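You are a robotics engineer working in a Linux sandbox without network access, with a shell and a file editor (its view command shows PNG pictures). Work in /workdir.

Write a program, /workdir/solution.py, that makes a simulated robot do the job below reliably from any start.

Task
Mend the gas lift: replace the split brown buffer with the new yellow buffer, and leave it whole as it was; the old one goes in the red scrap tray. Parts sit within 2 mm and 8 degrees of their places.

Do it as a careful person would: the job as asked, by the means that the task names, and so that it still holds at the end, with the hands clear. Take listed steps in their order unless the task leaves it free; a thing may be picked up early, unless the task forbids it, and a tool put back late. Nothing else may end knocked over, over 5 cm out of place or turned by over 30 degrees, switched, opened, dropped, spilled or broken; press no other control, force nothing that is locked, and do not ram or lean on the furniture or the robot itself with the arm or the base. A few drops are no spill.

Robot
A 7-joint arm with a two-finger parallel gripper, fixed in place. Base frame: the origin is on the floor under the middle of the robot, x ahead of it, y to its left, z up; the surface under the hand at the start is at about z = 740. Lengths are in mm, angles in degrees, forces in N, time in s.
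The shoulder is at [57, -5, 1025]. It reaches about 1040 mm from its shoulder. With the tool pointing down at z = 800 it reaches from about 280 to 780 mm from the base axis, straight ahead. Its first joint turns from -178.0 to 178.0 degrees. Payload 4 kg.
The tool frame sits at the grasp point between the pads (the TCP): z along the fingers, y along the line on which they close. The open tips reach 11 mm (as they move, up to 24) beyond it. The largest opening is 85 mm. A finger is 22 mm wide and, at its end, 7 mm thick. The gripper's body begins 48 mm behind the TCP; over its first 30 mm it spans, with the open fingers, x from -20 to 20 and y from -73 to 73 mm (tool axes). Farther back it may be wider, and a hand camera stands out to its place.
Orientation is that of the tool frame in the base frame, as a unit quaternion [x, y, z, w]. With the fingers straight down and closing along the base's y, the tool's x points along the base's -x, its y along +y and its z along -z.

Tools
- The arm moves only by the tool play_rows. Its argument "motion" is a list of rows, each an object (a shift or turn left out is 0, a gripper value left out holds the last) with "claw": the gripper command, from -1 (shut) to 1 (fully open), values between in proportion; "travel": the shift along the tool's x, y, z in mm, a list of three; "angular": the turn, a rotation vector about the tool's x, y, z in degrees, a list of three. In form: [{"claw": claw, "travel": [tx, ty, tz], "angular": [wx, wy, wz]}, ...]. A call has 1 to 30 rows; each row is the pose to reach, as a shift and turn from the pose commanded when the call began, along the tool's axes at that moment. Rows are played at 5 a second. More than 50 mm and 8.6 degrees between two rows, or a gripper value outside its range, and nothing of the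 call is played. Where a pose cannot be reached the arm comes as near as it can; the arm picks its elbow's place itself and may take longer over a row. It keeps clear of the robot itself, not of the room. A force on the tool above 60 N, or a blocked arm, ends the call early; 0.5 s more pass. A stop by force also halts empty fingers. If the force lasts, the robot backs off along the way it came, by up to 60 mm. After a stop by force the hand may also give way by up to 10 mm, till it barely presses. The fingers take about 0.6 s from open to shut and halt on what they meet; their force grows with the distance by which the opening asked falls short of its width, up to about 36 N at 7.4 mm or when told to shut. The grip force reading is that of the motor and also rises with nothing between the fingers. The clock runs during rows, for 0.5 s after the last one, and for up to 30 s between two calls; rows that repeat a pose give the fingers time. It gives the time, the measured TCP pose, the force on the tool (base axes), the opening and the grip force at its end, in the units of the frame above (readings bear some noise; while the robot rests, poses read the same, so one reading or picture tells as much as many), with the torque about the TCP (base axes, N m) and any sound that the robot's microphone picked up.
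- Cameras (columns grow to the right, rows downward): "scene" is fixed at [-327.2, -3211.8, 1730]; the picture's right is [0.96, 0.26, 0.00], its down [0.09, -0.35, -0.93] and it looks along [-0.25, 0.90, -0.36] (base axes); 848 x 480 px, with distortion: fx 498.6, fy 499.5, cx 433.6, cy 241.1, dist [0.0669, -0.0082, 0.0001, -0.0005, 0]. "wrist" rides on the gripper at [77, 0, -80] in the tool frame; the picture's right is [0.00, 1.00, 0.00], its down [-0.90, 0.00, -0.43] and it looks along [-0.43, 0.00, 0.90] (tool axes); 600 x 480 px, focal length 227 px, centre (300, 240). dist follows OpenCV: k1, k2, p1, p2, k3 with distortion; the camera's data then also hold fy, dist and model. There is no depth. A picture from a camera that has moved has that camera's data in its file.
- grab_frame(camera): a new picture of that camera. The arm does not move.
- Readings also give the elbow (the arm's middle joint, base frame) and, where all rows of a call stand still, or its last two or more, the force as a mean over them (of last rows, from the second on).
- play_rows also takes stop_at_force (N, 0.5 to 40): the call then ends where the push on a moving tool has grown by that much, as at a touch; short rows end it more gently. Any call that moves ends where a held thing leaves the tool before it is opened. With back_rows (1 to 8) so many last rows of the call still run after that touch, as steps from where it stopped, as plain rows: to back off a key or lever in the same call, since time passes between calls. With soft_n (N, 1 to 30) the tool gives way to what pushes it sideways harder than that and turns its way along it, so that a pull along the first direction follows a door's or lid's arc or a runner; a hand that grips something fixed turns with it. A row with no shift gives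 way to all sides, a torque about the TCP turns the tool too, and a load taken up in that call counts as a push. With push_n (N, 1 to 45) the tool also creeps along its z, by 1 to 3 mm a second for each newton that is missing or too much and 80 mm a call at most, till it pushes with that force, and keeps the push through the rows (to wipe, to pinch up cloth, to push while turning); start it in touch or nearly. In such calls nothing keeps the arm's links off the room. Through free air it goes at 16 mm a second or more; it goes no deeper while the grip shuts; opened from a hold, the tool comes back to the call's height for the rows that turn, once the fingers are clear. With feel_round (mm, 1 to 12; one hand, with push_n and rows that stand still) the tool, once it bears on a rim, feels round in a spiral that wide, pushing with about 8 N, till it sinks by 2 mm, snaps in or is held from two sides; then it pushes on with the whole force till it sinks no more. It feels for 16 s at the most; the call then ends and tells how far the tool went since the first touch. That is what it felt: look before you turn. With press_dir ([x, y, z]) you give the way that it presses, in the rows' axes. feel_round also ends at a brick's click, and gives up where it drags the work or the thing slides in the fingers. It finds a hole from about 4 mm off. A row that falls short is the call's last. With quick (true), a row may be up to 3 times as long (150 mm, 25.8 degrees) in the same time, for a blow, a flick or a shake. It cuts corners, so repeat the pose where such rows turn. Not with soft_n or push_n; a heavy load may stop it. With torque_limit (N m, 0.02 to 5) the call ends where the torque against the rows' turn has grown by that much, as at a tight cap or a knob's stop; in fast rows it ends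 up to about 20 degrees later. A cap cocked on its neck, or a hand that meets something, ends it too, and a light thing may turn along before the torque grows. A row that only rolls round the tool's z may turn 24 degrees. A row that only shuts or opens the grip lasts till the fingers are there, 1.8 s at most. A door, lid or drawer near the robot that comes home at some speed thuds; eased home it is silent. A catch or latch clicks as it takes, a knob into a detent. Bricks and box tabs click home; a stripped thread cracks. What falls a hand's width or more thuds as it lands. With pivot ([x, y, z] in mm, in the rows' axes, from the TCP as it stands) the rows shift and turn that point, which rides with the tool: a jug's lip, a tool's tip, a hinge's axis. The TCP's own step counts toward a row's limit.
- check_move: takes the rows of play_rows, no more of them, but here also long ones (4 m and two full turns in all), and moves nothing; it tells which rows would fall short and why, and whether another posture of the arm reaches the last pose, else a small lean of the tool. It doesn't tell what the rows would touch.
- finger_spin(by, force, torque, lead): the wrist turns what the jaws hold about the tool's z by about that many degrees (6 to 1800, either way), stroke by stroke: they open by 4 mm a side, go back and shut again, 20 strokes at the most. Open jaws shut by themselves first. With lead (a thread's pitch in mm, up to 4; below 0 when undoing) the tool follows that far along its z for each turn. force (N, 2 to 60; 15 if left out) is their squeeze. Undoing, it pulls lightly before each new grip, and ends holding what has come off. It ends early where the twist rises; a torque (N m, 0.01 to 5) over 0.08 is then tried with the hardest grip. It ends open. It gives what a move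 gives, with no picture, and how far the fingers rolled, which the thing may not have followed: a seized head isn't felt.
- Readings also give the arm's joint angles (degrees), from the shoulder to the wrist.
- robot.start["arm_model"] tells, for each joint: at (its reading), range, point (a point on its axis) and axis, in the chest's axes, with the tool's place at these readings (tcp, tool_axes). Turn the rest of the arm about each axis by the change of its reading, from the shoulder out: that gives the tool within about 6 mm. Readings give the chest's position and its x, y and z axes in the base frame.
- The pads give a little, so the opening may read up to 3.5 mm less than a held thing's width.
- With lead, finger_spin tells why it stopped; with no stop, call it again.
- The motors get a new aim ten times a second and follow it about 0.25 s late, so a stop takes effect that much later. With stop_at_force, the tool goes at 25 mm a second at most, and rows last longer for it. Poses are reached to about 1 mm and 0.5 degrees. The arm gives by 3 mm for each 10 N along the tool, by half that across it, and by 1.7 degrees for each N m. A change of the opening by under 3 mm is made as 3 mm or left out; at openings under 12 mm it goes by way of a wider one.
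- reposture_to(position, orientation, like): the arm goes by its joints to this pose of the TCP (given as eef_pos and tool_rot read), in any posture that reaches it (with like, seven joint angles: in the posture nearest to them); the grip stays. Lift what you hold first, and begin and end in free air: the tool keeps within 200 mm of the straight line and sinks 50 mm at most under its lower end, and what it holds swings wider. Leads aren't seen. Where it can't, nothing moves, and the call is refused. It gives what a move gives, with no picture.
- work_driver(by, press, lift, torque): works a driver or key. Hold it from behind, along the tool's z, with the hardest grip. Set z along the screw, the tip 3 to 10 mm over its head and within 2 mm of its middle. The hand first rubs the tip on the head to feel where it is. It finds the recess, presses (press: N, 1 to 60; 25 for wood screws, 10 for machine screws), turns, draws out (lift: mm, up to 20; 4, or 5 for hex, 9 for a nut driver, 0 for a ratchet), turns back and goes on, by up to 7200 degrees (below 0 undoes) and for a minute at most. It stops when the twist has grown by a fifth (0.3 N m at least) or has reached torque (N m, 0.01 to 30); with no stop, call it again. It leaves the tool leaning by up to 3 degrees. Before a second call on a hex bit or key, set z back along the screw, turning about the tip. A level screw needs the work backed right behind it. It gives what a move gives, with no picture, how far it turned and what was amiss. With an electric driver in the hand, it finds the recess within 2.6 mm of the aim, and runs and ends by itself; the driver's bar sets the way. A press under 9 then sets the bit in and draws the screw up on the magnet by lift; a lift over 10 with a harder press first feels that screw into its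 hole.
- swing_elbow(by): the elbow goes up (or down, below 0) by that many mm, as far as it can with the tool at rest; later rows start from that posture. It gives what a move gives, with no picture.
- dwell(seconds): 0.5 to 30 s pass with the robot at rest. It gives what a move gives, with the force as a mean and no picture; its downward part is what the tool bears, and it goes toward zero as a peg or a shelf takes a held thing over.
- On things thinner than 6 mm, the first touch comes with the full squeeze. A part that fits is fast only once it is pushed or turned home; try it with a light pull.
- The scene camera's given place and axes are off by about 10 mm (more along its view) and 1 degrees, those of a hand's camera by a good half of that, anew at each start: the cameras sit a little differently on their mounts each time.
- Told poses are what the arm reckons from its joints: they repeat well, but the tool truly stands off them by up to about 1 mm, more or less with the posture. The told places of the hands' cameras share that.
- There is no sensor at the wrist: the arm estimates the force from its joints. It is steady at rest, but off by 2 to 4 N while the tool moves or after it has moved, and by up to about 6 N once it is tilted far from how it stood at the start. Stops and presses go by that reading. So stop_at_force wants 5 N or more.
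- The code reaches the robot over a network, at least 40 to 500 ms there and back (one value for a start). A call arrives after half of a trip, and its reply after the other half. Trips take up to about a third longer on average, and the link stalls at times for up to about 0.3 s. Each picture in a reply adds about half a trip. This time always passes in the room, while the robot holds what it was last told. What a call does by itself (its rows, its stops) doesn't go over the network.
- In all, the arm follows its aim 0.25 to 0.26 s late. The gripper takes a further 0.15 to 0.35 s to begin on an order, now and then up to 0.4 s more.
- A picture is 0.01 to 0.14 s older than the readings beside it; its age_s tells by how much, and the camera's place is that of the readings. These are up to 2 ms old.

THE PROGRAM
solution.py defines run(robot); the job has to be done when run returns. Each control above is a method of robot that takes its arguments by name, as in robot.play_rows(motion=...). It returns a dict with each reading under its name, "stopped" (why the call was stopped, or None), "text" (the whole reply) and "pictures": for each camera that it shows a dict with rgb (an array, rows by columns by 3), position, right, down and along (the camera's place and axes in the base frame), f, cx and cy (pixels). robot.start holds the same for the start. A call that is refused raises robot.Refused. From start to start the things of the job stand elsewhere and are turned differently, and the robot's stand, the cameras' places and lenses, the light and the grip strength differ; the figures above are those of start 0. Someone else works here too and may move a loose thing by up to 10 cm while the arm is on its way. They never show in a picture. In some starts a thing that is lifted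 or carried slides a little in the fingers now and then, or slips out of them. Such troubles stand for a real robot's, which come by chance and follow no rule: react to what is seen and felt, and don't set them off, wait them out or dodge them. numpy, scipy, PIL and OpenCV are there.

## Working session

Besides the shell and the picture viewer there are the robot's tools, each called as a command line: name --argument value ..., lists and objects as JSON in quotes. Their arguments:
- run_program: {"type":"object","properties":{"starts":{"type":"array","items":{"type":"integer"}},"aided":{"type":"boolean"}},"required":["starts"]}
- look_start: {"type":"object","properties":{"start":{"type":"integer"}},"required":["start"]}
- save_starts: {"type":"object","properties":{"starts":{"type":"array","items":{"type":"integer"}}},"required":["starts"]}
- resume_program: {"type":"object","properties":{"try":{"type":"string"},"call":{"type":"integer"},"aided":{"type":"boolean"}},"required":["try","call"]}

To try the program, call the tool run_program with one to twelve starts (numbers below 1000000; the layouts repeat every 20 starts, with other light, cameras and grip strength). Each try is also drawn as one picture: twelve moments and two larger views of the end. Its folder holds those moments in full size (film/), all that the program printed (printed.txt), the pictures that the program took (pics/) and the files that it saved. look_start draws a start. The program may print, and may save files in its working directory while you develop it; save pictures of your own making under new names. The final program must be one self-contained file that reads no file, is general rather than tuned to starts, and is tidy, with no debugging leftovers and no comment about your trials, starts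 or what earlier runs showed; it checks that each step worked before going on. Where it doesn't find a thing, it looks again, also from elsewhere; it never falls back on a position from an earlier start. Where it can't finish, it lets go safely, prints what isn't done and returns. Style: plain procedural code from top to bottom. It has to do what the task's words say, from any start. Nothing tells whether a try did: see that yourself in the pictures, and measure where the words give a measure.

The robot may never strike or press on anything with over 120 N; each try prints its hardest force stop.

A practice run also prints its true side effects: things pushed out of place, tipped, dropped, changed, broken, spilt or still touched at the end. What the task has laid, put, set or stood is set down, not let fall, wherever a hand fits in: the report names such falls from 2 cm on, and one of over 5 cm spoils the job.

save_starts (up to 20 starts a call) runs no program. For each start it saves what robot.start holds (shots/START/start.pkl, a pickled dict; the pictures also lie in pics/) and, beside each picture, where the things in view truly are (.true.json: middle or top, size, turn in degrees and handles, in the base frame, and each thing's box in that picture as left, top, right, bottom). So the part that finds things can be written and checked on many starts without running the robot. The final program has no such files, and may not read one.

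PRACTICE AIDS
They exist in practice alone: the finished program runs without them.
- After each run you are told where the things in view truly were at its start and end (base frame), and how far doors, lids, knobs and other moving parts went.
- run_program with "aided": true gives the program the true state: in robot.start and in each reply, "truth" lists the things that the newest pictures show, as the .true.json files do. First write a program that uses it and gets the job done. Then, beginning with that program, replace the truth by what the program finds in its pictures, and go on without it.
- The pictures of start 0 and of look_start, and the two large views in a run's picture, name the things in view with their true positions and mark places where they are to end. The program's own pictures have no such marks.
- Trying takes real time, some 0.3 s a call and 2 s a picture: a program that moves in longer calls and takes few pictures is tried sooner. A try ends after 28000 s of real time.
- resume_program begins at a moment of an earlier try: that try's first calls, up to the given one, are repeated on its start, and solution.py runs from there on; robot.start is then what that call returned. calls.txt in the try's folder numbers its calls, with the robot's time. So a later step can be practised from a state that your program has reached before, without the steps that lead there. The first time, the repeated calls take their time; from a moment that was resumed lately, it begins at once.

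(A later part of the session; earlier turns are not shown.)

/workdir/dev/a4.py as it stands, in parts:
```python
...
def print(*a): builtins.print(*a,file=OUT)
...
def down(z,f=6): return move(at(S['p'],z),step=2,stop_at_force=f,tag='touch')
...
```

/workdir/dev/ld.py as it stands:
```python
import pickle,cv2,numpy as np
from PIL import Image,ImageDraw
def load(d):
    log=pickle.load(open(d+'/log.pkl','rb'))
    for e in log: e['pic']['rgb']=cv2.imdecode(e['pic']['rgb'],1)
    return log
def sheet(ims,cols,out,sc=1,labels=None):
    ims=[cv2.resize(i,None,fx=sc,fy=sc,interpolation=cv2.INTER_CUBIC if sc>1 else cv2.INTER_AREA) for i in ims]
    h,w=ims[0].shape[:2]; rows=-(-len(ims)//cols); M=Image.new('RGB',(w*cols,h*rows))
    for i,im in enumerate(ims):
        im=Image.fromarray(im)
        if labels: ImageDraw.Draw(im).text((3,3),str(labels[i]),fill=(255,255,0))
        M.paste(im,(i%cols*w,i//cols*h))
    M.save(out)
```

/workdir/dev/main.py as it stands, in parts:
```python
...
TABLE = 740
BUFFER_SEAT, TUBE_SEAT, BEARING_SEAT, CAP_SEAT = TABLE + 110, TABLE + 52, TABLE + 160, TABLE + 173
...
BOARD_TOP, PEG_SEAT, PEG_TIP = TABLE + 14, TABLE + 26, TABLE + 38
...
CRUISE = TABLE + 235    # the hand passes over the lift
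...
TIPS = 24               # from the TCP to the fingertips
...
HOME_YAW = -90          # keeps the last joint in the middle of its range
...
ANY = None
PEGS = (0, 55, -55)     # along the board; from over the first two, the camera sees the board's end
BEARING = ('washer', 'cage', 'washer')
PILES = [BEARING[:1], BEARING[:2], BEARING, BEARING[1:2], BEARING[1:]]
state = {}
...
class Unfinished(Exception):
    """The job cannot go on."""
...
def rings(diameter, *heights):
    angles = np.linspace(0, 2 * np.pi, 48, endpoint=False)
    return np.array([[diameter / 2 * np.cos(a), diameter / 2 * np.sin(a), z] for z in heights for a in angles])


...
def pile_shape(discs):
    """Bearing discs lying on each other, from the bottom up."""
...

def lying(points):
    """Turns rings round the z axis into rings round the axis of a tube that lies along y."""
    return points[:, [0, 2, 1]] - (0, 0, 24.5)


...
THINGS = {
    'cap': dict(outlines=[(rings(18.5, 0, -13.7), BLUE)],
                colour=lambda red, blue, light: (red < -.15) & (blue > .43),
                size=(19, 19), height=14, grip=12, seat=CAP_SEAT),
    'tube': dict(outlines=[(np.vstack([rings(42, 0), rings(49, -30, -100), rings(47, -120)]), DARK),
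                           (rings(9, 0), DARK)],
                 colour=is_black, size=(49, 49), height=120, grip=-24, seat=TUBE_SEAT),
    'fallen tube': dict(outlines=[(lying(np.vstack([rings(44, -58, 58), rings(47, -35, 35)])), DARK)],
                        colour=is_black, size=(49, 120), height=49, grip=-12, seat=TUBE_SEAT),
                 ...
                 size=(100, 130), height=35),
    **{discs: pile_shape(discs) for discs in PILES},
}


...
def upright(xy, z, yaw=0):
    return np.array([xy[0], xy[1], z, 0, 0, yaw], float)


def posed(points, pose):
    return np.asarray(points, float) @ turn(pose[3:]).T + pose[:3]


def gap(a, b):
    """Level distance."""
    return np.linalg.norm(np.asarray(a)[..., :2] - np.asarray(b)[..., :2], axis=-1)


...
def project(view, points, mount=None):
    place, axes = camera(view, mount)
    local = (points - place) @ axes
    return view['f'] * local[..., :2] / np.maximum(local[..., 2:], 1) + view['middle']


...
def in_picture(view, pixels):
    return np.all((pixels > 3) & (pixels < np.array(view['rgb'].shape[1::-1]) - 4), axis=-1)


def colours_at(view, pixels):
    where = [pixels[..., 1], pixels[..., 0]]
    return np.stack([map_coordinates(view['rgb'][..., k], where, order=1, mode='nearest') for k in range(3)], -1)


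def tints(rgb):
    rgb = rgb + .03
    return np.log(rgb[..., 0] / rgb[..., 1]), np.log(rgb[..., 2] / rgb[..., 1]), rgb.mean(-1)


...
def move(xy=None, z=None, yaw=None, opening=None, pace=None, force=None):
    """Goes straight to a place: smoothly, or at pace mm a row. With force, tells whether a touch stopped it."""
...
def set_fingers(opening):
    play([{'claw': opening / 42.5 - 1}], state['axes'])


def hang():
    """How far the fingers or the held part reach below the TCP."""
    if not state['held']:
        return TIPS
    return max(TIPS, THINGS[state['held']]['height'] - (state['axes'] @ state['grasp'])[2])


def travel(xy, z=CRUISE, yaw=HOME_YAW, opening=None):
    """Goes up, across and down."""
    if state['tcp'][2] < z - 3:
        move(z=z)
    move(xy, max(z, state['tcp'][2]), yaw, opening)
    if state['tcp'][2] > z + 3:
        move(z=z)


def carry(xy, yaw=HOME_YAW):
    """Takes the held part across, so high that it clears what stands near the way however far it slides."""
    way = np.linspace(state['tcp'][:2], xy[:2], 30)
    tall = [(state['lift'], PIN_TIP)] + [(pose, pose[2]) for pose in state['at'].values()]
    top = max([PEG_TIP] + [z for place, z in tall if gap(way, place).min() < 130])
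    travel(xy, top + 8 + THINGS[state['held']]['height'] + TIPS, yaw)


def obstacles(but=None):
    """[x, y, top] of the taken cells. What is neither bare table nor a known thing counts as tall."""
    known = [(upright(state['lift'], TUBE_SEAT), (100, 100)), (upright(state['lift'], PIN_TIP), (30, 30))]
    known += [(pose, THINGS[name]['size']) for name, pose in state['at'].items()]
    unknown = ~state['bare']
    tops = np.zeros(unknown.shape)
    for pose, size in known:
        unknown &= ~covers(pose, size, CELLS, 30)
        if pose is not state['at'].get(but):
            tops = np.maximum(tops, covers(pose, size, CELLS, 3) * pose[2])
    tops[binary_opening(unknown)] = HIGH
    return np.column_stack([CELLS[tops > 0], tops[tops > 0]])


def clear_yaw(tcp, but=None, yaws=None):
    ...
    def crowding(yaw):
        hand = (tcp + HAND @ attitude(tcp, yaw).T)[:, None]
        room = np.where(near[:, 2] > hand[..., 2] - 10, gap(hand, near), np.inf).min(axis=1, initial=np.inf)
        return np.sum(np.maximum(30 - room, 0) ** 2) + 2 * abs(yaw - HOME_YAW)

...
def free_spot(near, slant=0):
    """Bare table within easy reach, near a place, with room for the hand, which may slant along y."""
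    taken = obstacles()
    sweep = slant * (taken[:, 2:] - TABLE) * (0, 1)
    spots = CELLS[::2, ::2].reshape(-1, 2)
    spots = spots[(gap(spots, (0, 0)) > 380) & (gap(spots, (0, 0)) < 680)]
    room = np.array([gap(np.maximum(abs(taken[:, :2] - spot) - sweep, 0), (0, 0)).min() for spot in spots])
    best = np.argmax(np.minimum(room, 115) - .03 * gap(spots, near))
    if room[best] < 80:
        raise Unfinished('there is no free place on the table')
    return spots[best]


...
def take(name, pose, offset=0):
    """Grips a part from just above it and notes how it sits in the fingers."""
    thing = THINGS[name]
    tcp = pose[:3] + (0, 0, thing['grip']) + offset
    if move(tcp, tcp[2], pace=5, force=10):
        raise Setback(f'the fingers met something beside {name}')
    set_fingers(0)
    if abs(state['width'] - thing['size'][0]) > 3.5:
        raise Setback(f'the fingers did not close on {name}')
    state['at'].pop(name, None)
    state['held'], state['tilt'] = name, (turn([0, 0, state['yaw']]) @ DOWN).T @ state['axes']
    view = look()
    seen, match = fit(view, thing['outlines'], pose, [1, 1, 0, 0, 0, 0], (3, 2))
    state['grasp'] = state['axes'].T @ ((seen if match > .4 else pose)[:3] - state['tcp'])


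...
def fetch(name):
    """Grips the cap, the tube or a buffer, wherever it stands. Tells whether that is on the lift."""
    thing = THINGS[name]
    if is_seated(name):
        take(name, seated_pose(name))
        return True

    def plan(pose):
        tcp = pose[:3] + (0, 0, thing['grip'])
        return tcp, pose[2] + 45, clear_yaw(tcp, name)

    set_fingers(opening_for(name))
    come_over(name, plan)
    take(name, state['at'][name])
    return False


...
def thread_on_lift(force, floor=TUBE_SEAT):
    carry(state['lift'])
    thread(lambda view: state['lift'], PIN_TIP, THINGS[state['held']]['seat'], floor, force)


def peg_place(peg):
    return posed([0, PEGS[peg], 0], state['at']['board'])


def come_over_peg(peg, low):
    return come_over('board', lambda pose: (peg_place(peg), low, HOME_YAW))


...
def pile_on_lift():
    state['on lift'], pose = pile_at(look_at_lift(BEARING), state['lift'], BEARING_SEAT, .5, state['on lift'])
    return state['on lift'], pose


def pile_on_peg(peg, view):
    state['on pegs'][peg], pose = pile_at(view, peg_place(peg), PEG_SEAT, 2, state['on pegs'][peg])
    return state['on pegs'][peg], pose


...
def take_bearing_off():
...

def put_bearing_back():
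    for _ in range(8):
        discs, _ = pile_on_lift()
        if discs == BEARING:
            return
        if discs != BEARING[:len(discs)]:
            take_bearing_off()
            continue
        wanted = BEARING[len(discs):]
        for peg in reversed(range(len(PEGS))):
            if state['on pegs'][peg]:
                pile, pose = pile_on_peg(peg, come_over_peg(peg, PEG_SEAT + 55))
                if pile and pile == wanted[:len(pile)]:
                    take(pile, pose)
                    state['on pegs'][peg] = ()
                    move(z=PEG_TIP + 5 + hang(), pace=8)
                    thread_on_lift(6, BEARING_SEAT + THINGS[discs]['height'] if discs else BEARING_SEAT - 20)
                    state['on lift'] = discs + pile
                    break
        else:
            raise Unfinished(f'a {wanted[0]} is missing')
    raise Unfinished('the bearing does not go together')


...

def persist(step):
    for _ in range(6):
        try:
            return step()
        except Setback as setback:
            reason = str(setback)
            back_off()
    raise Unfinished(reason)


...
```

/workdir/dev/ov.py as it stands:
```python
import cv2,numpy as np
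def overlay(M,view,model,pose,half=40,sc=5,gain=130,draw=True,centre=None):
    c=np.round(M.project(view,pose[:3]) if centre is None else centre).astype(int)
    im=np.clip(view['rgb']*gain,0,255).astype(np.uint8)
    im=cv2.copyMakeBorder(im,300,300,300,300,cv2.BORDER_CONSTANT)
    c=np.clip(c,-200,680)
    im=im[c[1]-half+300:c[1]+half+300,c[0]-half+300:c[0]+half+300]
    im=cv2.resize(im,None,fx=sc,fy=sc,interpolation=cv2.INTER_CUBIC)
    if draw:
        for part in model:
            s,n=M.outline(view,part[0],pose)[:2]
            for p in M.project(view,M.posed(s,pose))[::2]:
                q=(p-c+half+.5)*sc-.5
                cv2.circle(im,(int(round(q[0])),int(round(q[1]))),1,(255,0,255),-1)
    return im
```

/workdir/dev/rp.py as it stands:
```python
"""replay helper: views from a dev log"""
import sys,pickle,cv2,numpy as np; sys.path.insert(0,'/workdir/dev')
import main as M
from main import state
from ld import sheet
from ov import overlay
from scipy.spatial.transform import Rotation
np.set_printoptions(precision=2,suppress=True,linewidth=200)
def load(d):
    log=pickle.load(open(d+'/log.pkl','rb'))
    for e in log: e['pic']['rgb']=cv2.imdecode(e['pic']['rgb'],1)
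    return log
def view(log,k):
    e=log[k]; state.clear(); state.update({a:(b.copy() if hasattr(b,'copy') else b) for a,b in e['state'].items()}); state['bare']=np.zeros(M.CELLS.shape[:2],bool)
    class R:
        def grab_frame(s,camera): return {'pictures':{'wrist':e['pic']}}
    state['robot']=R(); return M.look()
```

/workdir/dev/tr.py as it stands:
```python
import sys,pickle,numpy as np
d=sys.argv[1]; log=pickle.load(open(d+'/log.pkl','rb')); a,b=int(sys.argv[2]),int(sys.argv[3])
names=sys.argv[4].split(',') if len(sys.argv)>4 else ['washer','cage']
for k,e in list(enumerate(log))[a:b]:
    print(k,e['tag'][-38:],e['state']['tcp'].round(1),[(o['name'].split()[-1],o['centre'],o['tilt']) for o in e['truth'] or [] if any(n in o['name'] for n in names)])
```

```bash
cd /workdir && sed -n '/TEST DROP/,$p' runs/023_start47/log.txt | grep -v -E 'clear_yaw' | cut -c1-175 | sed 's/travel\/move/tm/' | head -130
```

```text
TEST DROP tube
  park_tube/park/carry/tm 123.1 [379.6, 380.1, 930.2] F [2.1, -0.3, -1.1] w 0.0 g 16.7  {'heard': 'thud'}
!! Setback tube slipped out of the fingers
  back_off/set_fingers 124.3 [379.6, 380.2, 930.2] F [2.1, -0.4, -1.2] w 45.5 g 0.1  
  back_off/move 125.4 [379.6, 380.2, 974.5] F [0.2, -0.1, -3.3] w 45.5 g 0.1  
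  park_tube/fetch/set_fingers 126.7 [379.6, 380.3, 974.5] F [0.0, 0.0, -3.1] w 67.7 g 0.1  
  park_tube/fetch/come_over/tm 127.5 [379.6, 380.3, 974.5] F [0.1, -0.1, -3.2] w 67.7 g 0.0  
PIC 23 park_tube/fetch/come_over
   > recognise ('tube', False, [379.6, 380.1, 860.0, 0.0, 0.0, 0.0], [0.31, 0.29])
  park_tube/fetch/come_over/search_for/tm 129.3 [379.3, 380.4, 1071.3] F [-0.5, -0.5, -0.8] w 67.7 g 0.2  
  park_tube/fetch/come_over/search_for/tm 130.9 [380.2, 289.2, 1071.0] F [-0.7, -0.9, -1.5] w 67.7 g 0.0  
PIC 24 park_tube/fetch/come_over/search_for
   > recognise ('tube', False, None, [0.23, 0.23, 0.37, 0.28, 0.27, 0.25])
   > recognise ('fallen tube', True, [290.76, 382.67, 778.31, 0.0, 0.0, 90.62], [0.15, 0.25, 0.77, 0.8, 0.14, 0.23, 0.6, 0.79])
  come_over/search_for/stand_tube_up/come_over/tm 136.1 [291.6, 382.3, 1070.3] F [0.5, -3.8, -1.1] w 67.7 g 0.0  
  come_over/search_for/stand_tube_up/come_over/tm 137.5 [291.5, 381.7, 975.1] F [0.6, 0.5, -2.9] w 67.7 g 0.0  
PIC 25 park_tube/fetch/come_over/search_for/stand_tube_up/come_over
   > recognise ('fallen tube', True, [291.11, 382.9, 782.21, 0.0, 0.0, 91.17], [0.54, 0.76, 0.2, 0.16, 0.53, 0.76, 0.16, 0.16])
  fetch/come_over/search_for/stand_tube_up/come_over/move 139.1 [291.5, 381.4, 887.9] F [-0.4, -1.7, -1.8] w 67.7 g 0.1  
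PIC 26 park_tube/fetch/come_over/search_for/stand_tube_up/come_over
   > recognise ('fallen tube', True, [290.16, 381.21, 783.06, 0.0, 0.0, 88.67], [0.37, 0.68, 0.47, 0.63])
  fetch/come_over/search_for/stand_tube_up/take/move 144.9 [312.3, 379.9, 770.3] F [-0.5, -1.1, 0.5] w 67.7 g 0.2  
  fetch/come_over/search_for/stand_tube_up/take/set_fingers 146.8 [312.4, 379.9, 770.9] F [-0.1, -1.2, -0.8] w 49.5 g 22.4  
PIC 27 park_tube/fetch/come_over/search_for/stand_tube_up/take
   > take ('fallen tube', 'grasp', [-21.62, 0.21, 12.1], 'vs', [-21.62, 0.21, 12.1], [0.26])
PIC 28 park_tube/fetch/come_over/search_for/stand_tube_up
   > free_spot [300.0, 380.0]
  come_over/search_for/stand_tube_up/carry/tm 148.7 [312.6, 379.9, 859.0] F [-0.6, -1.1, -4.3] w 49.5 g 23.0  
  come_over/search_for/stand_tube_up/carry/tm 153.4 [300.3, 380.4, 859.6] F [-0.6, 0.7, -1.5] w 49.5 g 22.7  
  fetch/come_over/search_for/stand_tube_up/set_down/move 157.0 [300.2, 380.2, 788.5] F [0.4, -1.3, -3.8] w 49.5 g 22.7  
  fetch/come_over/search_for/stand_tube_up/set_down/move 160.1 [300.0, 380.3, 771.0] F [0.1, 0.8, -3.9] w 49.5 g 22.7 stopped in row 12: the force on the tool changed by as mu
  come_over/search_for/stand_tube_up/set_down/release/set_fingers 161.3 [300.1, 380.5, 771.2] F [-0.6, 0.4, -0.8] w 67.3 g 0.1  
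  come_over/search_for/stand_tube_up/come_over/tm 163.6 [299.7, 380.4, 975.2] F [0.2, -1.2, -1.3] w 67.3 g 0.0  
  come_over/search_for/stand_tube_up/come_over/tm 164.4 [299.5, 358.7, 974.5] F [-0.1, 1.7, -0.6] w 67.3 g 0.0  
PIC 29 park_tube/fetch/come_over/search_for/stand_tube_up/come_over
   > recognise ('fallen tube', True, [302.65, 362.31, 782.57, 0.0, 0.0, -1.81], [0.27, 0.76, 0.54, 0.76, 0.04, 0.14])
  fetch/come_over/search_for/stand_tube_up/come_over/move 166.0 [302.6, 361.7, 898.4] F [-0.4, -1.6, 0.1] w 67.3 g 0.1  
PIC 30 park_tube/fetch/come_over/search_for/stand_tube_up/come_over
   > recognise ('fallen tube', True, [302.84, 361.69, 783.47, 0.0, 0.0, -2.22], [0.36, 0.64, 0.37, 0.57])
  park_tube/fetch/come_over/search_for/stand_tube_up/move 169.2 [302.6, 332.8, 828.7] F [0.0, 0.8, -1.1] w 67.3 g 0.1  
  fetch/come_over/search_for/stand_tube_up/take/move 172.5 [301.8, 335.5, 766.0] F [2.9, -0.8, -1.0] w 67.3 g 0.0  
  fetch/come_over/search_for/stand_tube_up/take/set_fingers 174.2 [302.1, 335.4, 765.9] F [0.6, 2.0, -2.4] w 48.5 g 22.8  
PIC 31 park_tube/fetch/come_over/search_for/stand_tube_up/take
   > take ('fallen tube', 'grasp', [1.27, 25.36, 17.62], 'vs', [1.27, 25.36, 17.62], [0.21])
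  park_tube/fetch/come_over/search_for/stand_tube_up/move 176.4 [301.8, 335.4, 855.6] F [0.1, 2.2, -6.7] w 48.5 g 22.7  
  park_tube/fetch/come_over/search_for/stand_tube_up/move 181.2 [301.9, 335.4, 856.0] F [-0.7, -3.5, -4.8] w 48.5 g 22.3  
  fetch/come_over/search_for/stand_tube_up/set_down/move 182.7 [301.7, 335.4, 838.2] F [-0.3, -5.3, -4.1] w 48.5 g 22.9  
  fetch/come_over/search_for/stand_tube_up/set_down/move 184.7 [302.0, 334.6, 830.3] F [-0.5, -3.1, -1.4] w 48.5 g 22.8 stopped in row 7: the force on the tool changed by as m
  come_over/search_for/stand_tube_up/set_down/release/set_fingers 186.2 [302.1, 334.7, 830.6] F [-1.2, -3.3, 0.3] w 66.7 g 0.0  
  park_tube/fetch/come_over/search_for/stand_tube_up/move 188.8 [301.4, 335.3, 974.7] F [0.3, -1.9, -2.1] w 66.7 g 0.0  
  park_tube/fetch/come_over/tm 189.7 [301.8, 328.0, 975.1] F [-0.3, -0.7, 0.0] w 66.7 g 0.0  
PIC 32 park_tube/fetch/come_over
   > recognise ('tube', True, [302.26, 334.79, 860.0, 0.0, 0.0, 0.0], [0.65, 0.45])
  park_tube/fetch/come_over/move 191.2 [302.1, 332.6, 903.9] F [0.4, 0.1, -0.9] w 66.7 g 0.1  
PIC 33 park_tube/fetch/come_over
   > recognise ('tube', True, [302.0, 334.56, 860.0, 0.0, 0.0, 0.0], [0.77, 0.21, 0.21])
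  park_tube/fetch/take/move 195.1 [303.0, 333.2, 836.2] F [0.3, -1.4, -0.1] w 66.7 g 0.1  
  park_tube/fetch/take/set_fingers 197.0 [302.9, 333.6, 836.4] F [1.2, -0.5, -1.5] w 48.5 g 23.1  
PIC 34 park_tube/fetch/take
   > take ('tube', 'grasp', [-0.15, -0.36, 23.64], 'vs', [-0.47, -0.52, 23.64], [0.74])
   > free_spot [380.0, 380.0]
  park_tube/park/carry/tm 198.8 [303.0, 334.1, 930.3] F [0.8, -0.8, -4.9] w 48.5 g 22.9  
  park_tube/park/carry/tm 200.3 [379.9, 380.0, 930.0] F [-0.2, -0.7, -1.9] w 28.4 g 2.3 stopped in row 3: the held thing left the tool; the commande 
!! Setback tube slipped out of the fingers
  back_off/set_fingers 201.8 [379.8, 379.8, 930.2] F [-0.2, -0.6, -1.8] w 45.5 g 0.1  
  back_off/move 202.8 [380.1, 379.7, 975.5] F [-1.8, -1.8, -0.7] w 45.5 g 0.1  
  park_tube/fetch/set_fingers 204.1 [380.2, 379.9, 974.4] F [-0.8, -0.4, -1.1] w 67.7 g 0.1  
  park_tube/fetch/come_over/tm 204.9 [380.5, 379.9, 975.5] F [-1.1, -0.3, -1.9] w 67.7 g 0.1  
PIC 35 park_tube/fetch/come_over
   > recognise ('tube', False, [379.9, 380.0, 860.0, 0.0, 0.0, 0.0], [])
  park_tube/fetch/come_over/search_for/tm 206.7 [379.6, 379.8, 1069.8] F [0.7, -1.9, -2.3] w 67.7 g 0.0  
  park_tube/fetch/come_over/search_for/tm 208.1 [379.4, 289.5, 1069.6] F [-0.6, 0.1, -1.5] w 67.7 g 0.1  
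PIC 36 park_tube/fetch/come_over/search_for
   > recognise ('tube', False, None, [0.22, 0.34, 0.39, 0.19, 0.29, 0.29])
   > recognise ('fallen tube', True, [372.48, 137.76, 771.03, 0.0, 0.0, 58.05], [0.1, 0.17, 0.51, 0.73, 0.09, 0.21, 0.63, 0.73])
  come_over/search_for/stand_tube_up/come_over/tm 211.9 [372.9, 137.0, 1069.2] F [-0.8, 0.3, -1.0] w 67.7 g 0.0  
  come_over/search_for/stand_tube_up/come_over/tm 213.5 [373.3, 137.0, 975.1] F [1.1, -2.2, -0.3] w 67.7 g 0.1  
PIC 37 park_tube/fetch/come_over/search_for/stand_tube_up/come_over
   > recognise ('fallen tube', True, [373.12, 149.21, 783.1, 0.0, 0.0, 57.69], [0.54, 0.74, 0.57, 0.74])
  fetch/come_over/search_for/stand_tube_up/come_over/move 215.3 [373.5, 148.3, 880.5] F [0.8, -1.2, -1.8] w 67.7 g 0.0  
PIC 38 park_tube/fetch/come_over/search_for/stand_tube_up/come_over
   > recognise ('fallen tube', True, [373.95, 147.99, 784.23, 0.0, 0.0, 58.1], [0.1, 0.19, 0.36, 0.63, 0.08, 0.16, 0.34, 0.55])
  fetch/come_over/search_for/stand_tube_up/take/move 221.0 [355.7, 158.4, 772.8] F [-0.4, -1.6, 0.3] w 67.7 g 0.1  
  fetch/come_over/search_for/stand_tube_up/take/set_fingers 223.0 [355.7, 158.4, 772.8] F [-0.5, -1.0, 0.0] w 48.8 g 22.9  
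PIC 39 park_tube/fetch/come_over/search_for/stand_tube_up/take
   > take ('fallen tube', 'grasp', [18.67, -11.26, 11.73], 'vs', [18.67, -11.26, 11.73], [0.37])
PIC 40 park_tube/fetch/come_over/search_for/stand_tube_up
   > free_spot [260.0, 280.0]
  come_over/search_for/stand_tube_up/carry/tm 225.0 [355.7, 158.7, 859.3] F [0.7, 0.5, -4.4] w 48.8 g 22.4  
  come_over/search_for/stand_tube_up/carry/tm 228.2 [259.7, 280.3, 859.0] F [0.9, -3.3, -0.3] w 38.3 g 0.1 stopped in row 13: the held thing left the tool; the comman
!! Setback fallen tube slipped out of the fingers
  back_off/set_fingers 229.7 [259.8, 280.3, 859.0] F [1.0, -3.2, -0.4] w 52.8 g 0.0  
  back_off/move 231.1 [259.5, 279.9, 975.5] F [-1.0, -0.6, -3.9] w 53.1 g 0.1  
  park_tube/fetch/set_fingers 232.4 [259.6, 280.0, 975.2] F [-1.7, -0.4, -4.0] w 67.3 g 0.0  
  park_tube/fetch/come_over/search_for/tm 233.8 [259.0, 279.2, 1070.6] F [0.4, -0.8, -2.8] w 67.3 g 0.0  
  park_tube/fetch/come_over/search_for/tm 237.7 [560.9, -59.1, 1069.1] F [-1.9, 0.3, -1.7] w 66.7 g 0.1  
PIC 41 park_tube/fetch/come_over/search_for
   > recognise ('tube', False, None, [])
   > recognise ('fallen tube', False, [259.7, 280.3, 789.0, 0.0, 0.0, 0.0], [])
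  park_tube/fetch/come_over/search_for/tm 239.5 [560.3, 58.8, 1070.8] F [0.2, -0.6, -1.3] w 66.7 g 0.1  
PIC 42 park_tube/fetch/come_over/search_for
   > recognise ('tube', False, None, [0.23, 0.37, 0.22, 0.31])
   > recognise ('fallen tube', True, [250.18, 244.64, 790.98, 0.0, 0.0, 6.42], [0.05, 0.64, 0.05, 0.64])
  come_over/search_for/stand_tube_up/come_over/tm 243.4 [250.3, 243.1, 1070.5] F [1.2, -1.0, -1.7] w 66.7 g 0.0  
  come_over/search_for/stand_tube_up/come_over/tm 244.9 [251.0, 243.6, 975.3] F [-2.0, -1.7, -1.7] w 66.7 g 0.0  
PIC 43 park_tube/fetch/come_over/search_for/stand_tube_up/come_over
   > recognise ('fallen tube', True, [247.25, 242.66, 781.16, 0.0, 0.0, 6.75], [0.46, 0.74, 0.54, 0.63])
  fetch/come_over/search_for/stand_tube_up/come_over/move 246.5 [247.3, 241.5, 900.2] F [-0.8, -3.4, 1.6] w 66.7 g 0.0  
PIC 44 park_tube/fetch/come_over/search_for/stand_tube_up/come_over
   > recognise ('fallen tube', True, [247.14, 242.07, 782.2, 0.0, 0.0, 7.12], [0.49, 0.66, 0.34, 0.7])
  fetch/come_over/search_for/stand_tube_up/take/move 252.2 [246.0, 260.4, 784.8] F [1.4, -1.1, 0.5] w 66.7 g 0.1  
  fetch/come_over/search_for/stand_tube_up/take/move 253.5 [245.9, 262.9, 769.9] F [0.6, -0.6, 0.4] w 66.7 g 0.1  
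  fetch/come_over/search_for/stand_tube_up/take/set_fingers 255.3 [246.0, 262.7, 769.9] F [0.4, -0.7, -1.4] w 49.2 g 22.6  
PIC 45 park_tube/fetch/come_over/search_for/stand_tube_up/take
   > take ('fallen tube', 'grasp', [1.56, -21.97, 12.04], 'vs', [1.56, -21.97, 12.04], [0.2])
PIC 46 park_tube/fetch/come_over/search_for/stand_tube_up
   > free_spot [260.0, 280.0]
  come_over/search_for/stand_tube_up/carry/tm 257.3 [245.7, 262.6, 859.4] F [0.8, -2.7, -3.9] w 49.2 g 22.9  
  come_over/search_for/stand_tube_up/carry/tm 258.3 [260.5, 280.1, 859.1] F [-0.8, -0.5, -5.0] w 49.2 g 22.9  
  fetch/come_over/search_for/stand_tube_up/set_down/move 262.0 [259.7, 279.8, 788.9] F [-0.9, 1.3, -3.9] w 49.2 g 22.2  
  fetch/come_over/search_for/stand_tube_up/set_down/move 265.0 [260.2, 280.0, 770.2] F [0.0, -0.1, -1.9] w 49.2 g 22.5 stopped in row 12: the force on the tool changed by as m
  come_over/search_for/stand_tube_up/set_down/release/set_fingers 266.3 [260.1, 280.0, 770.2] F [1.0, -0.6, 1.0] w 66.7 g 0.1  
  come_over/search_for/stand_tube_up/come_over/tm 268.5 [260.0, 279.5, 975.0] F [1.6, -1.3, -2.7] w 66.7 g 0.1  
  come_over/search_for/stand_tube_up/come_over/tm 269.3 [259.5, 258.1, 974.5] F [-1.1, 0.2, -1.4] w 66.7 g 0.1  
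PIC 47 park_tube/fetch/come_over/search_for/stand_tube_up/come_over
   > recognise ('fallen tube', True, [248.76, 260.01, 781.06, 0.0, 0.0, 1.03], [0.57, 0.77, 0.55, 0.75])
  fetch/come_over/search_for/stand_tube_up/come_over/move 270.9 [249.2, 259.3, 898.6] F [0.2, -0.4, 0.3] w 66.7 g 0.0  
PIC 48 park_tube/fetch/come_over/search_for/stand_tube_up/come_over
   > recognise ('fallen tube', True, [248.86, 259.3, 781.75, 0.0, 0.0, 1.44], [0.46, 0.63, 0.38, 0.62, 0.09, 0.41])
  park_tube/fetch/come_over/search_for/stand_tube_up/move 273.9 [248.9, 241.6, 854.6] F [1.2, -0.8, -1.5] w 66.7 g 0.0  {'out of reach, approached as far as the arm can': 'row
```

```bash
cd /workdir && for s in 2 5 13; do grep -c stand_tube_up runs/023_start$s/log.txt; done; cd dev; python tr.py ../runs/023_start47 22 70 tube,cap | cut -c1-200
```

```text
32
30
33
22 park_tube/fetch/take [526.9 371.8 850.5] [('tube', [527.0, 371.0, 814.0], 0)]
23 park_tube/fetch/come_over [379.6 380.3 974.5] [('tube', [297.0, 379.0, 765.0], 90), ('cap', [379.0, 198.0, 747.0], 0)]
24 park_tube/fetch/come_over/search_for [ 380.2  289.2 1071. ] [('tube', [297.0, 379.0, 765.0], 90), ('cap', [379.0, 198.0, 747.0], 0)]
25 ver/search_for/stand_tube_up/come_over [291.5 381.7 975.1] [('tube', [297.0, 379.0, 765.0], 90), ('cap', [379.0, 198.0, 747.0], 0)]
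26 ver/search_for/stand_tube_up/come_over [291.5 381.4 887.9] [('tube', [297.0, 379.0, 765.0], 90), ('cap', [379.0, 198.0, 747.0], 0)]
27 ome_over/search_for/stand_tube_up/take [312.4 379.9 770.9] [('tube', [297.0, 378.0, 765.0], 90)]
28 tch/come_over/search_for/stand_tube_up [311.8 381.  771. ] [('tube', [297.0, 378.0, 765.0], 90)]
29 ver/search_for/stand_tube_up/come_over [299.5 358.7 974.5] [('tube', [303.0, 364.0, 765.0], 90), ('cap', [379.0, 198.0, 747.0], 0)]
30 ver/search_for/stand_tube_up/come_over [302.6 361.7 898.4] [('tube', [303.0, 364.0, 765.0], 90), ('cap', [379.0, 198.0, 747.0], 0)]
31 ome_over/search_for/stand_tube_up/take [302.1 335.4 765.9] [('tube', [301.0, 365.0, 765.0], 90)]
32 park_tube/fetch/come_over [301.8 328.  975.1] [('tube', [303.0, 332.0, 800.0], 0), ('cap', [379.0, 198.0, 747.0], 0)]
33 park_tube/fetch/come_over [302.1 332.6 903.9] [('tube', [303.0, 332.0, 800.0], 0), ('cap', [379.0, 198.0, 747.0], 0)]
34 park_tube/fetch/take [302.9 333.6 836.4] [('tube', [303.0, 332.0, 800.0], 0)]
35 park_tube/fetch/come_over [380.5 379.9 975.5] [('tube', [370.0, 149.0, 765.0], 90), ('cap', [310.0, 94.0, 747.0], 0)]
36 park_tube/fetch/come_over/search_for [ 379.4  289.5 1069.6] [('tube', [370.0, 149.0, 765.0], 90), ('cap', [310.0, 94.0, 747.0], 0)]
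37 ver/search_for/stand_tube_up/come_over [373.3 137.  975.1] [('tube', [370.0, 149.0, 765.0], 90), ('cap', [310.0, 94.0, 747.0], 0)]
38 ver/search_for/stand_tube_up/come_over [373.5 148.3 880.5] [('tube', [370.0, 149.0, 765.0], 90), ('cap', [310.0, 94.0, 747.0], 0)]
39 ome_over/search_for/stand_tube_up/take [355.7 158.4 772.8] [('tube', [370.0, 148.0, 764.0], 90), ('cap', [310.0, 94.0, 747.0], 0)]
40 tch/come_over/search_for/stand_tube_up [355.3 159.3 772.5] [('tube', [370.0, 148.0, 764.0], 90), ('cap', [310.0, 94.0, 747.0], 0)]
41 park_tube/fetch/come_over/search_for [ 560.9  -59.1 1069.1] [('tube', [248.0, 245.0, 765.0], 90), ('cap', [310.0, 94.0, 747.0], 0)]
42 park_tube/fetch/come_over/search_for [ 560.3   58.8 1070.8] [('tube', [248.0, 245.0, 765.0], 90), ('cap', [310.0, 94.0, 747.0], 0)]
43 ver/search_for/stand_tube_up/come_over [251.  243.6 975.3] [('tube', [248.0, 245.0, 765.0], 90), ('cap', [310.0, 94.0, 747.0], 0)]
44 ver/search_for/stand_tube_up/come_over [247.3 241.5 900.2] [('tube', [248.0, 245.0, 765.0], 90), ('cap', [310.0, 94.0, 747.0], 0)]
45 ome_over/search_for/stand_tube_up/take [246.  262.7 769.9] [('tube', [247.0, 245.0, 765.0], 90)]
46 tch/come_over/search_for/stand_tube_up [245.6 264.  770.2] [('tube', [247.0, 245.0, 765.0], 90)]
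47 ver/search_for/stand_tube_up/come_over [259.5 258.1 974.5] [('tube', [250.0, 262.0, 764.0], 90), ('cap', [310.0, 94.0, 747.0], 0)]
48 ver/search_for/stand_tube_up/come_over [249.2 259.3 898.6] [('tube', [250.0, 262.0, 764.0], 90), ('cap', [310.0, 94.0, 747.0], 0)]
49 park_tube/fetch/come_over/search_for [ 559.6  -60.6 1070.4] [('tube', [250.0, 262.0, 764.0], 90), ('cap', [310.0, 94.0, 747.0], 0)]
50 park_tube/fetch/come_over/search_for [ 560.8   59.7 1070.5] [('tube', [250.0, 262.0, 764.0], 90), ('cap', [310.0, 94.0, 747.0], 0)]
51 ver/search_for/stand_tube_up/come_over [250.9 260.  974.1] [('tube', [250.0, 262.0, 764.0], 90), ('cap', [310.0, 94.0, 747.0], 0)]
52 ver/search_for/stand_tube_up/come_over [249.2 258.3 899.5] [('tube', [250.0, 262.0, 764.0], 90), ('cap', [310.0, 94.0, 747.0], 0)]
53 ome_over/search_for/stand_tube_up/take [248.7 280.2 770.4] [('tube', [249.0, 261.0, 764.0], 90)]
54 tch/come_over/search_for/stand_tube_up [248.4 281.  770.3] [('tube', [249.0, 261.0, 764.0], 90)]
55 ver/search_for/stand_tube_up/come_over [259.7 258.1 974.5] [('tube', [260.0, 261.0, 764.0], 90), ('cap', [310.0, 94.0, 747.0], 0)]
56 ver/search_for/stand_tube_up/come_over [259.7 258.9 898.9] [('tube', [260.0, 261.0, 764.0], 90), ('cap', [310.0, 94.0, 747.0], 0)]
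57 park_tube/fetch/come_over/search_for [ 561.2  -59.5 1069.3] [('tube', [260.0, 261.0, 764.0], 90), ('cap', [310.0, 94.0, 747.0], 0)]
58 park_tube/fetch/come_over/search_for [ 560.6   60.2 1070.7] [('tube', [260.0, 261.0, 764.0], 90), ('cap', [310.0, 94.0, 747.0], 0)]
59 ver/search_for/stand_tube_up/come_over [259.2 259.4 974.9] [('tube', [260.0, 261.0, 764.0], 90), ('cap', [310.0, 94.0, 747.0], 0)]
60 ver/search_for/stand_tube_up/come_over [259.9 258.7 897.7] [('tube', [260.0, 261.0, 764.0], 90), ('cap', [310.0, 94.0, 747.0], 0)]
61 ome_over/search_for/stand_tube_up/take [258.6 279.6 769.2] [('tube', [258.0, 261.0, 764.0], 90)]
62 tch/come_over/search_for/stand_tube_up [258.2 280.5 769.4] [('tube', [258.0, 261.0, 764.0], 90)]
63 ver/search_for/stand_tube_up/come_over [261.5 258.1 974.7] [('tube', [259.0, 263.0, 765.0], 90), ('cap', [310.0, 94.0, 747.0], 0)]
64 ver/search_for/stand_tube_up/come_over [258.4 260.2 899. ] [('tube', [259.0, 263.0, 765.0], 90), ('cap', [310.0, 94.0, 747.0], 0)]
```

```bash
cd /workdir/dev && python - <<'E'
s=open('main.py').read()
def rep(a,b,n=1):
    global s
    assert s.count(a)==n,(a,s.count(a))
    s=s.replace(a,b)
rep('''    spots = spots[(gap(spots, (0, 0)) > 380) & (gap(spots, (0, 0)) < 680)]
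''','''    spots = spots[(spots[:, 0] >= 360 + 20 * slant) & (gap(spots, (0, 0)) > 380) & (gap(spots, (0, 0)) < 680)]
''')
rep("rings(44, -58, 58), rings(47, -35, 35)","rings(43, -57, 57), rings(47, -35, 35)")
rep('''def persist(step):
    for _ in range(6):''','''def persist(step):
    for _ in range(8):''')
rep('''    way = np.linspace(state['tcp'][:2], xy[:2], 30)
''','''    way = np.linspace(state['tcp'][:2], xy[:2], 30)
''')
rep('''    travel(xy, top + 8 + THINGS[state['held']]['height'] + TIPS, yaw)
''','''    travel(xy, top + 8 + THINGS[state['held']]['height'] + TIPS, yaw, pace=16)
''')
rep('''def travel(xy, z=CRUISE, yaw=HOME_YAW, opening=None):
    """Goes up, across and down."""
    if state['tcp'][2] < z - 3:
        move(z=z)
    move(xy, max(z, state['tcp'][2]), yaw, opening)
    if state['tcp'][2] > z + 3:
        move(z=z)
''','''def travel(xy, z=CRUISE, yaw=HOME_YAW, opening=None, pace=None):
    """Goes up, across and down."""
    if state['tcp'][2] < z - 3:
        move(z=z, pace=pace)
    move(xy, max(z, state['tcp'][2]), yaw, opening, pace)
    if state['tcp'][2] > z + 3:
        move(z=z, pace=pace)
''')
open('main.py','w').write(s)
E
cd .. && cat dev/main.py dev/wrap.py > solution.py && echo "_DROPS=['take_tube_off/thread_on_peg']; _LAST='take_bearing_off'" >> solution.py && python -c "import solution"
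```

```text
(no output)
```

run_program --starts '[2,5,13,9,11]' --aided true

```text
start 2: the program ran to its end; ended at 165 s after 104 calls; force stops 0; side effects: none; picture: runs/024_start2/film.png
truly, at the start (base frame, mm): yellow buffer middle [546.0, -99.0, 751.0], turned 130.0 degrees; outer tube middle [606.0, 50.0, 852.0], turned -90.0 degrees; retaining cap middle [606.0, 50.0, 920.0], turned -90.0 degrees; scrap top [697.0, -83.0, 744.0], turned -78.0 degrees
truly, at the end (base frame, mm): yellow buffer middle [546.0, -99.0, 751.0], turned 130.0 degrees; bearing washer middle [606.0, 50.0, 901.0], turned -90.0 degrees; ball cage middle [606.0, 50.0, 904.0], turned -90.0 degrees; bearing washer middle [543.0, 224.0, 755.0], turned 177.0 degrees; outer tube middle [420.0, 280.0, 800.0], turned -110.0 degrees; retaining cap middle [439.0, 60.0, 747.0], turned -90.0 degrees; parking board middle [566.0, 272.0, 759.0], turned -95.0 degrees
TEST DROP tube take_tube_off/thread_on_peg/come_over_peg/come_over/carry/tr
!! Setback tube slipped out of the fingers
!! Unfinished test ends
Stopped because test ends. Not done:  stop, scrap old buffer, fit new buffer, put bearing back, put tube back, put cap back, press cap home.

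start 5: the program ran to its end; ended at 258 s after 142 calls; force stops 0; side effects: none; picture: runs/024_start5/film.png
truly, at the start (base frame, mm): yellow buffer middle [546.0, 140.0, 751.0], turned -22.0 degrees; outer tube middle [656.0, 100.0, 852.0], turned -90.0 degrees; retaining cap middle [656.0, 100.0, 920.0], turned -90.0 degrees; scrap top [707.0, -37.0, 744.0], turned 10.0 degrees
truly, at the end (base frame, mm): yellow buffer middle [546.0, 140.0, 751.0], turned -22.0 degrees; bearing washer middle [607.0, 248.0, 755.0], turned 167.0 degrees; outer tube middle [480.0, 321.0, 800.0], turned 165.0 degrees; retaining cap middle [501.0, 0.0, 747.0], turned -90.0 degrees; parking board middle [626.0, 320.0, 759.0], turned -90.0 degrees; leaflet middle [866.0, 372.0, 873.0], turned -98.0 degrees
TEST DROP tube take_tube_off/thread_on_peg/come_over_peg/come_over/carry/tr
!! Setback tube slipped out of the fingers
!! Unfinished test ends
Stopped because test ends. Not done:  stop, scrap old buffer, fit new buffer, put bearing back, put tube back, put cap back, press cap home.

start 13: the program ran to its end; ended at 303 s after 196 calls; force stops 0; side effects: none; picture: runs/024_start13/film.png
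truly, at the start (base frame, mm): yellow buffer middle [434.0, -72.0, 751.0], turned 158.0 degrees; outer tube middle [556.0, 0.0, 852.0], turned -90.0 degrees; retaining cap middle [556.0, 0.0, 920.0], turned -90.0 degrees; scrap top [655.0, -147.0, 744.0], turned -101.0 degrees
truly, at the end (base frame, mm): yellow buffer middle [434.0, -72.0, 751.0], turned 158.0 degrees; bearing washer middle [416.0, -249.0, 741.0], turned 159.0 degrees; outer tube middle [359.0, 240.0, 800.0], turned -45.0 degrees; retaining cap middle [380.0, 60.0, 747.0], turned -90.0 degrees; parking board middle [506.0, 237.0, 759.0], turned -86.0 degrees
TEST DROP tube take_tube_off/thread_on_peg/come_over_peg/come_over/carry/tr
!! Setback tube slipped out of the fingers
!! Unfinished test ends
Stopped because test ends. Not done:  stop, scrap old buffer, fit new buffer, put bearing back, put tube back, put cap back, press cap home.

start 9: the program ran to its end; ended at 136 s after 79 calls; force stops 0; side effects: none; picture: runs/024_start9/film.png
truly, at the start (base frame, mm): yellow buffer middle [700.0, 29.0, 751.0], turned -25.0 degrees; outer tube middle [606.0, 150.0, 852.0], turned -90.0 degrees; retaining cap middle [606.0, 150.0, 920.0], turned -90.0 degrees; scrap top [454.0, 40.0, 744.0], turned -33.0 degrees
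truly, at the end (base frame, mm): bearing washer middle [605.0, 265.0, 741.0], turned 75.0 degrees; outer tube middle [387.0, 341.0, 765.0], turned 0.0 degrees; retaining cap middle [440.0, 240.0, 747.0], turned -103.0 degrees; scrap top [453.0, 39.0, 744.0], turned -31.0 degrees; parking board middle [575.0, 370.0, 759.0], turned -89.0 degrees; red scrap tray middle [453.0, 39.0, 757.0], turned -31.0 degrees
TEST DROP tube take_tube_off/thread_on_peg/come_over_peg/come_over/carry/tr
!! Setback tube slipped out of the fingers
!! Unfinished there is no free place on the table
!! Setback fallen tube does not stand where it was put
Could not get clear: fallen tube does not stand where it was put.
Stopped because there is no free place on the table. Not done: take tube off, park tube,  stop, scrap old buffer, fit new buffer, put bearing back, put tube back, put cap back, press cap home.

start 11: the program ran to its end; ended at 155 s after 82 calls; force stops 0; side effects: none; picture: runs/024_start11/film.png
truly, at the start (base frame, mm): yellow buffer middle [647.0, -72.0, 751.0], turned 121.0 degrees; outer tube middle [556.0, 150.0, 852.0], turned -90.0 degrees; retaining cap middle [556.0, 150.0, 920.0], turned -90.0 degrees; scrap top [429.0, -10.0, 744.0], turned -124.0 degrees
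truly, at the end (base frame, mm): outer tube middle [381.0, 302.0, 764.0], turned -180.0 degrees; retaining cap middle [380.0, 180.0, 747.0], turned -90.0 degrees; split brown buffer middle [556.0, 150.0, 861.0], turned -90.0 degrees; scrap top [429.0, -10.0, 744.0], turned -124.0 degrees; parking board middle [523.0, 375.0, 759.0], turned -92.0 degrees; red scrap tray middle [429.0, -10.0, 757.0], turned -124.0 degrees
TEST DROP tube take_tube_off/thread_on_peg/come_over_peg/come_over/carry/tr
!! Setback tube slipped out of the fingers
!! Unfinished there is no free place on the table
Stopped because there is no free place on the table. Not done: take tube off, park tube,  stop, scrap old buffer, fit new buffer, put bearing back, put tube back, put cap back, press cap home.
```

```bash
cd /workdir/dev && cat > v.py <<'E'
from rp import *
ims=[];lab=[]
for s in (2,5,13,9,11):
    log=load(f'../runs/024_start{s}'); n=0
    for k,e in enumerate(log):
        w=[o for o in e['truth'] or [] if 'washer' in o['name'] and o['centre'][2]<762]
        if not w: continue
        v=view(log,k); c=np.array(w[0]['centre'],float); px=M.project(v,c)
        if not M.in_picture(v,px): continue
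        n+=1
        if n%2==0 or n>9: continue
        p=M.upright(c,c[2]+1.25)
        ims.append(overlay(M,v,[],p,28,4,150)); lab.append(f"{s}:{k} d{np.linalg.norm(v['place']-c):.0f} t{w[0]['tilt']}")
        ring=M.tints(M.colours_at(v,M.project(v,M.posed(M.rings(16,0),p)))); print(s,k,c,[round(float(x.mean()),2) for x in ring],state['table colour'])
sheet(ims,6,'/tmp/a.png',1,lab)
E
python v.py
```

```text
2 31 [543. 224. 755.] [0.11, 0.13, 1.48] [112. 124. 108.]
5 16 [607. 248. 755.] [0.11, 0.13, 1.53] [116. 135. 124.]
5 18 [607. 248. 755.] [0.09, 0.09, 0.63] [116. 135. 124.]
5 20 [607. 248. 755.] [0.1, 0.09, 0.73] [116. 135. 124.]
5 22 [607. 248. 755.] [0.1, 0.09, 0.68] [116. 135. 124.]
5 39 [607. 248. 755.] [0.1, 0.11, 1.15] [116. 135. 124.]
13 33 [ 416. -249.  741.] [0.13, 0.09, 1.86] [106. 127. 118.]
13 64 [ 416. -249.  741.] [0.12, 0.09, 1.99] [106. 127. 118.]
9 16 [605. 265. 741.] [0.1, 0.11, 0.99] [131. 146. 132.]
9 18 [605. 265. 741.] [0.11, 0.1, 1.9] [131. 146. 132.]
```

View /tmp/a.png

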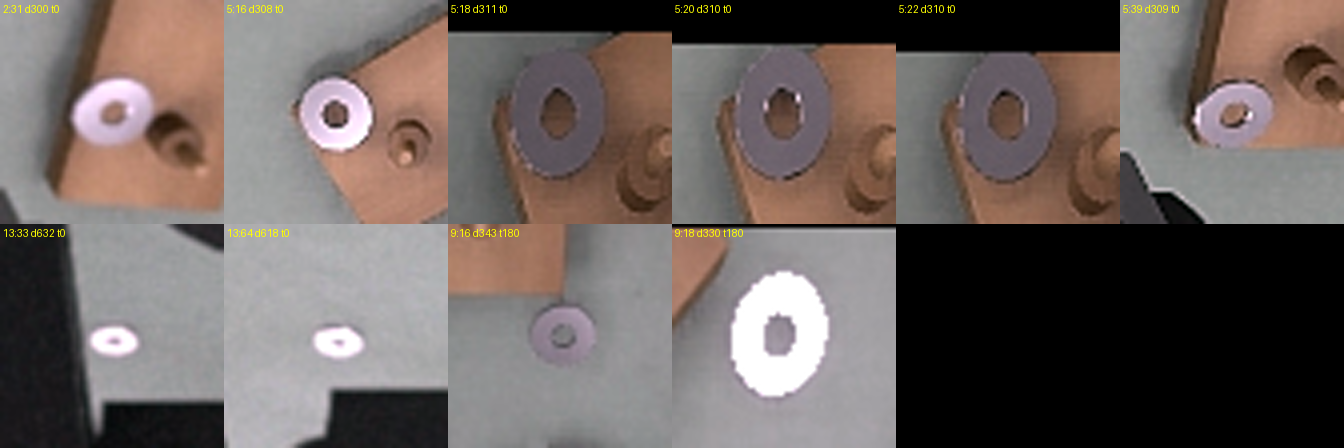

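```bash
cd /workdir/dev && python - <<'E'
s=open('main.py').read()
def rep(a,b,n=1):
    global s
    assert s.count(a)==n,(a,s.count(a))
    s=s.replace(a,b)
rep('''def lying(points):''','''def loose_shape(disc):
    """A bearing disc that has fallen and lies flat, with its bore in view."""
    shape = pile_shape((disc,))
    return dict(shape, outlines=shape['outlines'] + [(rings(8.5, -.5), ANY)], grip=TIPS + 4)


def lying(points):''')
rep('''    **{discs: pile_shape(discs) for discs in PILES},
''','''    **{discs: pile_shape(discs) for discs in PILES},
    **{disc: loose_shape(disc) for disc in BEARING},
''')
rep('''    set_fingers(0)
    if abs(''','''    if name in BEARING:     # the fingertips have to touch what a loose disc lies on
        move(z=tcp[2] - 16, pace=1, force=5)
    set_fingers(0)
    if abs(''')
rep('''    """Grips the cap, the tube or a buffer, wherever it stands. Tells whether that is on the lift."""''',
    '''    """Grips a single part, wherever it is. Tells whether that is on the lift."""''')
rep('''    known += [(pose, THINGS[name]['size']) for name, pose in state['at'].items()]
''','''    known += [(pose, THINGS[name]['size']) for name, pose in state['at'].items()]
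    known += [(upright(peg_place(peg), PEG_TIP), (10, 10)) for peg in range(len(PEGS)) if 'board' in state['at']]
''')
rep('''near[:, 2] > hand[..., 2] - 10''','''near[:, 2] > hand[..., 2] - 6''')
rep('''    sweep = slant * (taken[:, 2:] - TABLE) * (0, 1)
''','''    sweep = slant * np.minimum(taken[:, 2:] - TABLE + 25, 210) * (0, 1)
''')
rep('''    if room[best] < 80:''','''    if room[best] < 60:''')
rep('''def put_bearing_back():
    for _ in range(8):
        discs, _ = pile_on_lift()
        if discs == BEARING:
            return
        if discs != BEARING[:len(discs)]:
            take_bearing_off()
            continue
        wanted = BEARING[len(discs):]
        for peg in reversed(range(len(PEGS))):
            if state['on pegs'][peg]:
                pile, pose = pile_on_peg(peg, come_over_peg(peg, PEG_SEAT + 55))
                if pile and pile == wanted[:len(pile)]:
                    take(pile, pose)
                    state['on pegs'][peg] = ()
                    move(z=PEG_TIP + 5 + hang(), pace=8)
                    thread_on_lift(6, BEARING_SEAT + THINGS[discs]['height'] if discs else BEARING_SEAT - 20)
                    state['on lift'] = discs + pile
                    break
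        else:
            raise Unfinished(f'a {wanted[0]} is missing')
    raise Unfinished('the bearing does not go together')
''','''def fetch_discs(wanted):
    """Grips the first of the wanted discs, or the first few: from a peg, else from where one has fallen."""
    for peg in reversed(range(len(PEGS))):
        if state['on pegs'][peg]:
            pile, pose = pile_on_peg(peg, come_over_peg(peg, PEG_SEAT + 55))
            if pile and pile == wanted[:len(pile)]:
                take(pile, pose)
                move(z=PEG_TIP + 5 + hang(), pace=8)
                return pile
    fetch(wanted[0])
    return wanted[:1]


def put_bearing_back():
    for _ in range(8):
        discs, _ = pile_on_lift()
        if discs == BEARING:
            return
        if discs == BEARING[:len(discs)]:
            pile = fetch_discs(BEARING[len(discs):])
            thread_on_lift(6, BEARING_SEAT + THINGS[discs]['height'] if discs else BEARING_SEAT - 20)
            state['on lift'] = discs + pile
        else:
            take_bearing_off()
    raise Unfinished('the bearing does not go together')
''')
open('main.py','w').write(s)
E
sed -n '/^def obstacles/,/^def free_spot/p' main.py
```

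```text
def obstacles(but=None):
    """[x, y, top] of the taken cells. What is neither bare table nor a known thing counts as tall."""
    known = [(upright(state['lift'], TUBE_SEAT), (100, 100)), (upright(state['lift'], PIN_TIP), (30, 30))]
    known += [(pose, THINGS[name]['size']) for name, pose in state['at'].items()]
    known += [(upright(peg_place(peg), PEG_TIP), (10, 10)) for peg in range(len(PEGS)) if 'board' in state['at']]
    unknown = ~state['bare']
    tops = np.zeros(unknown.shape)
    for pose, size in known:
        unknown &= ~covers(pose, size, CELLS, 30)
        if pose is not state['at'].get(but):
            tops = np.maximum(tops, covers(pose, size, CELLS, 3) * pose[2])
    tops[binary_opening(unknown)] = HIGH
    return np.column_stack([CELLS[tops > 0], tops[tops > 0]])


def clear_yaw(tcp, but=None, yaws=None):
    """The yaw that keeps the hand and its camera clearest of everything when the TCP is here."""
    bearing = np.degrees(np.arctan2(tcp[1], tcp[0]))
    if yaws is None:
        leaning = attitude(tcp, HOME_YAW)[2, 2] > -np.cos(np.radians(8))
        yaws = [bearing - 180] if leaning else range(-360, 60, 15)
    near = obstacles(but)
    near = near[gap(near, tcp) < 170]

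    def crowding(yaw):
        hand = (tcp + HAND @ attitude(tcp, yaw).T)[:, None]
        room = np.where(near[:, 2] > hand[..., 2] - 6, gap(hand, near), np.inf).min(axis=1, initial=np.inf)
        return np.sum(np.maximum(30 - room, 0) ** 2) + 2 * abs(yaw - HOME_YAW)

    return min((yaw for yaw in yaws if -310 < yaw - bearing < -30), key=crowding)


def free_spot(near, slant=0):
```

```bash
cd /workdir && cat dev/main.py dev/wrap.py > solution.py && echo "_DROPS=['take_tube_off/thread_on_peg']*3+['take_bearing_off/park_pile','put_bearing_back/thread_on_lift']" >> solution.py && python -c "import solution"
```

```text
(no output)
```

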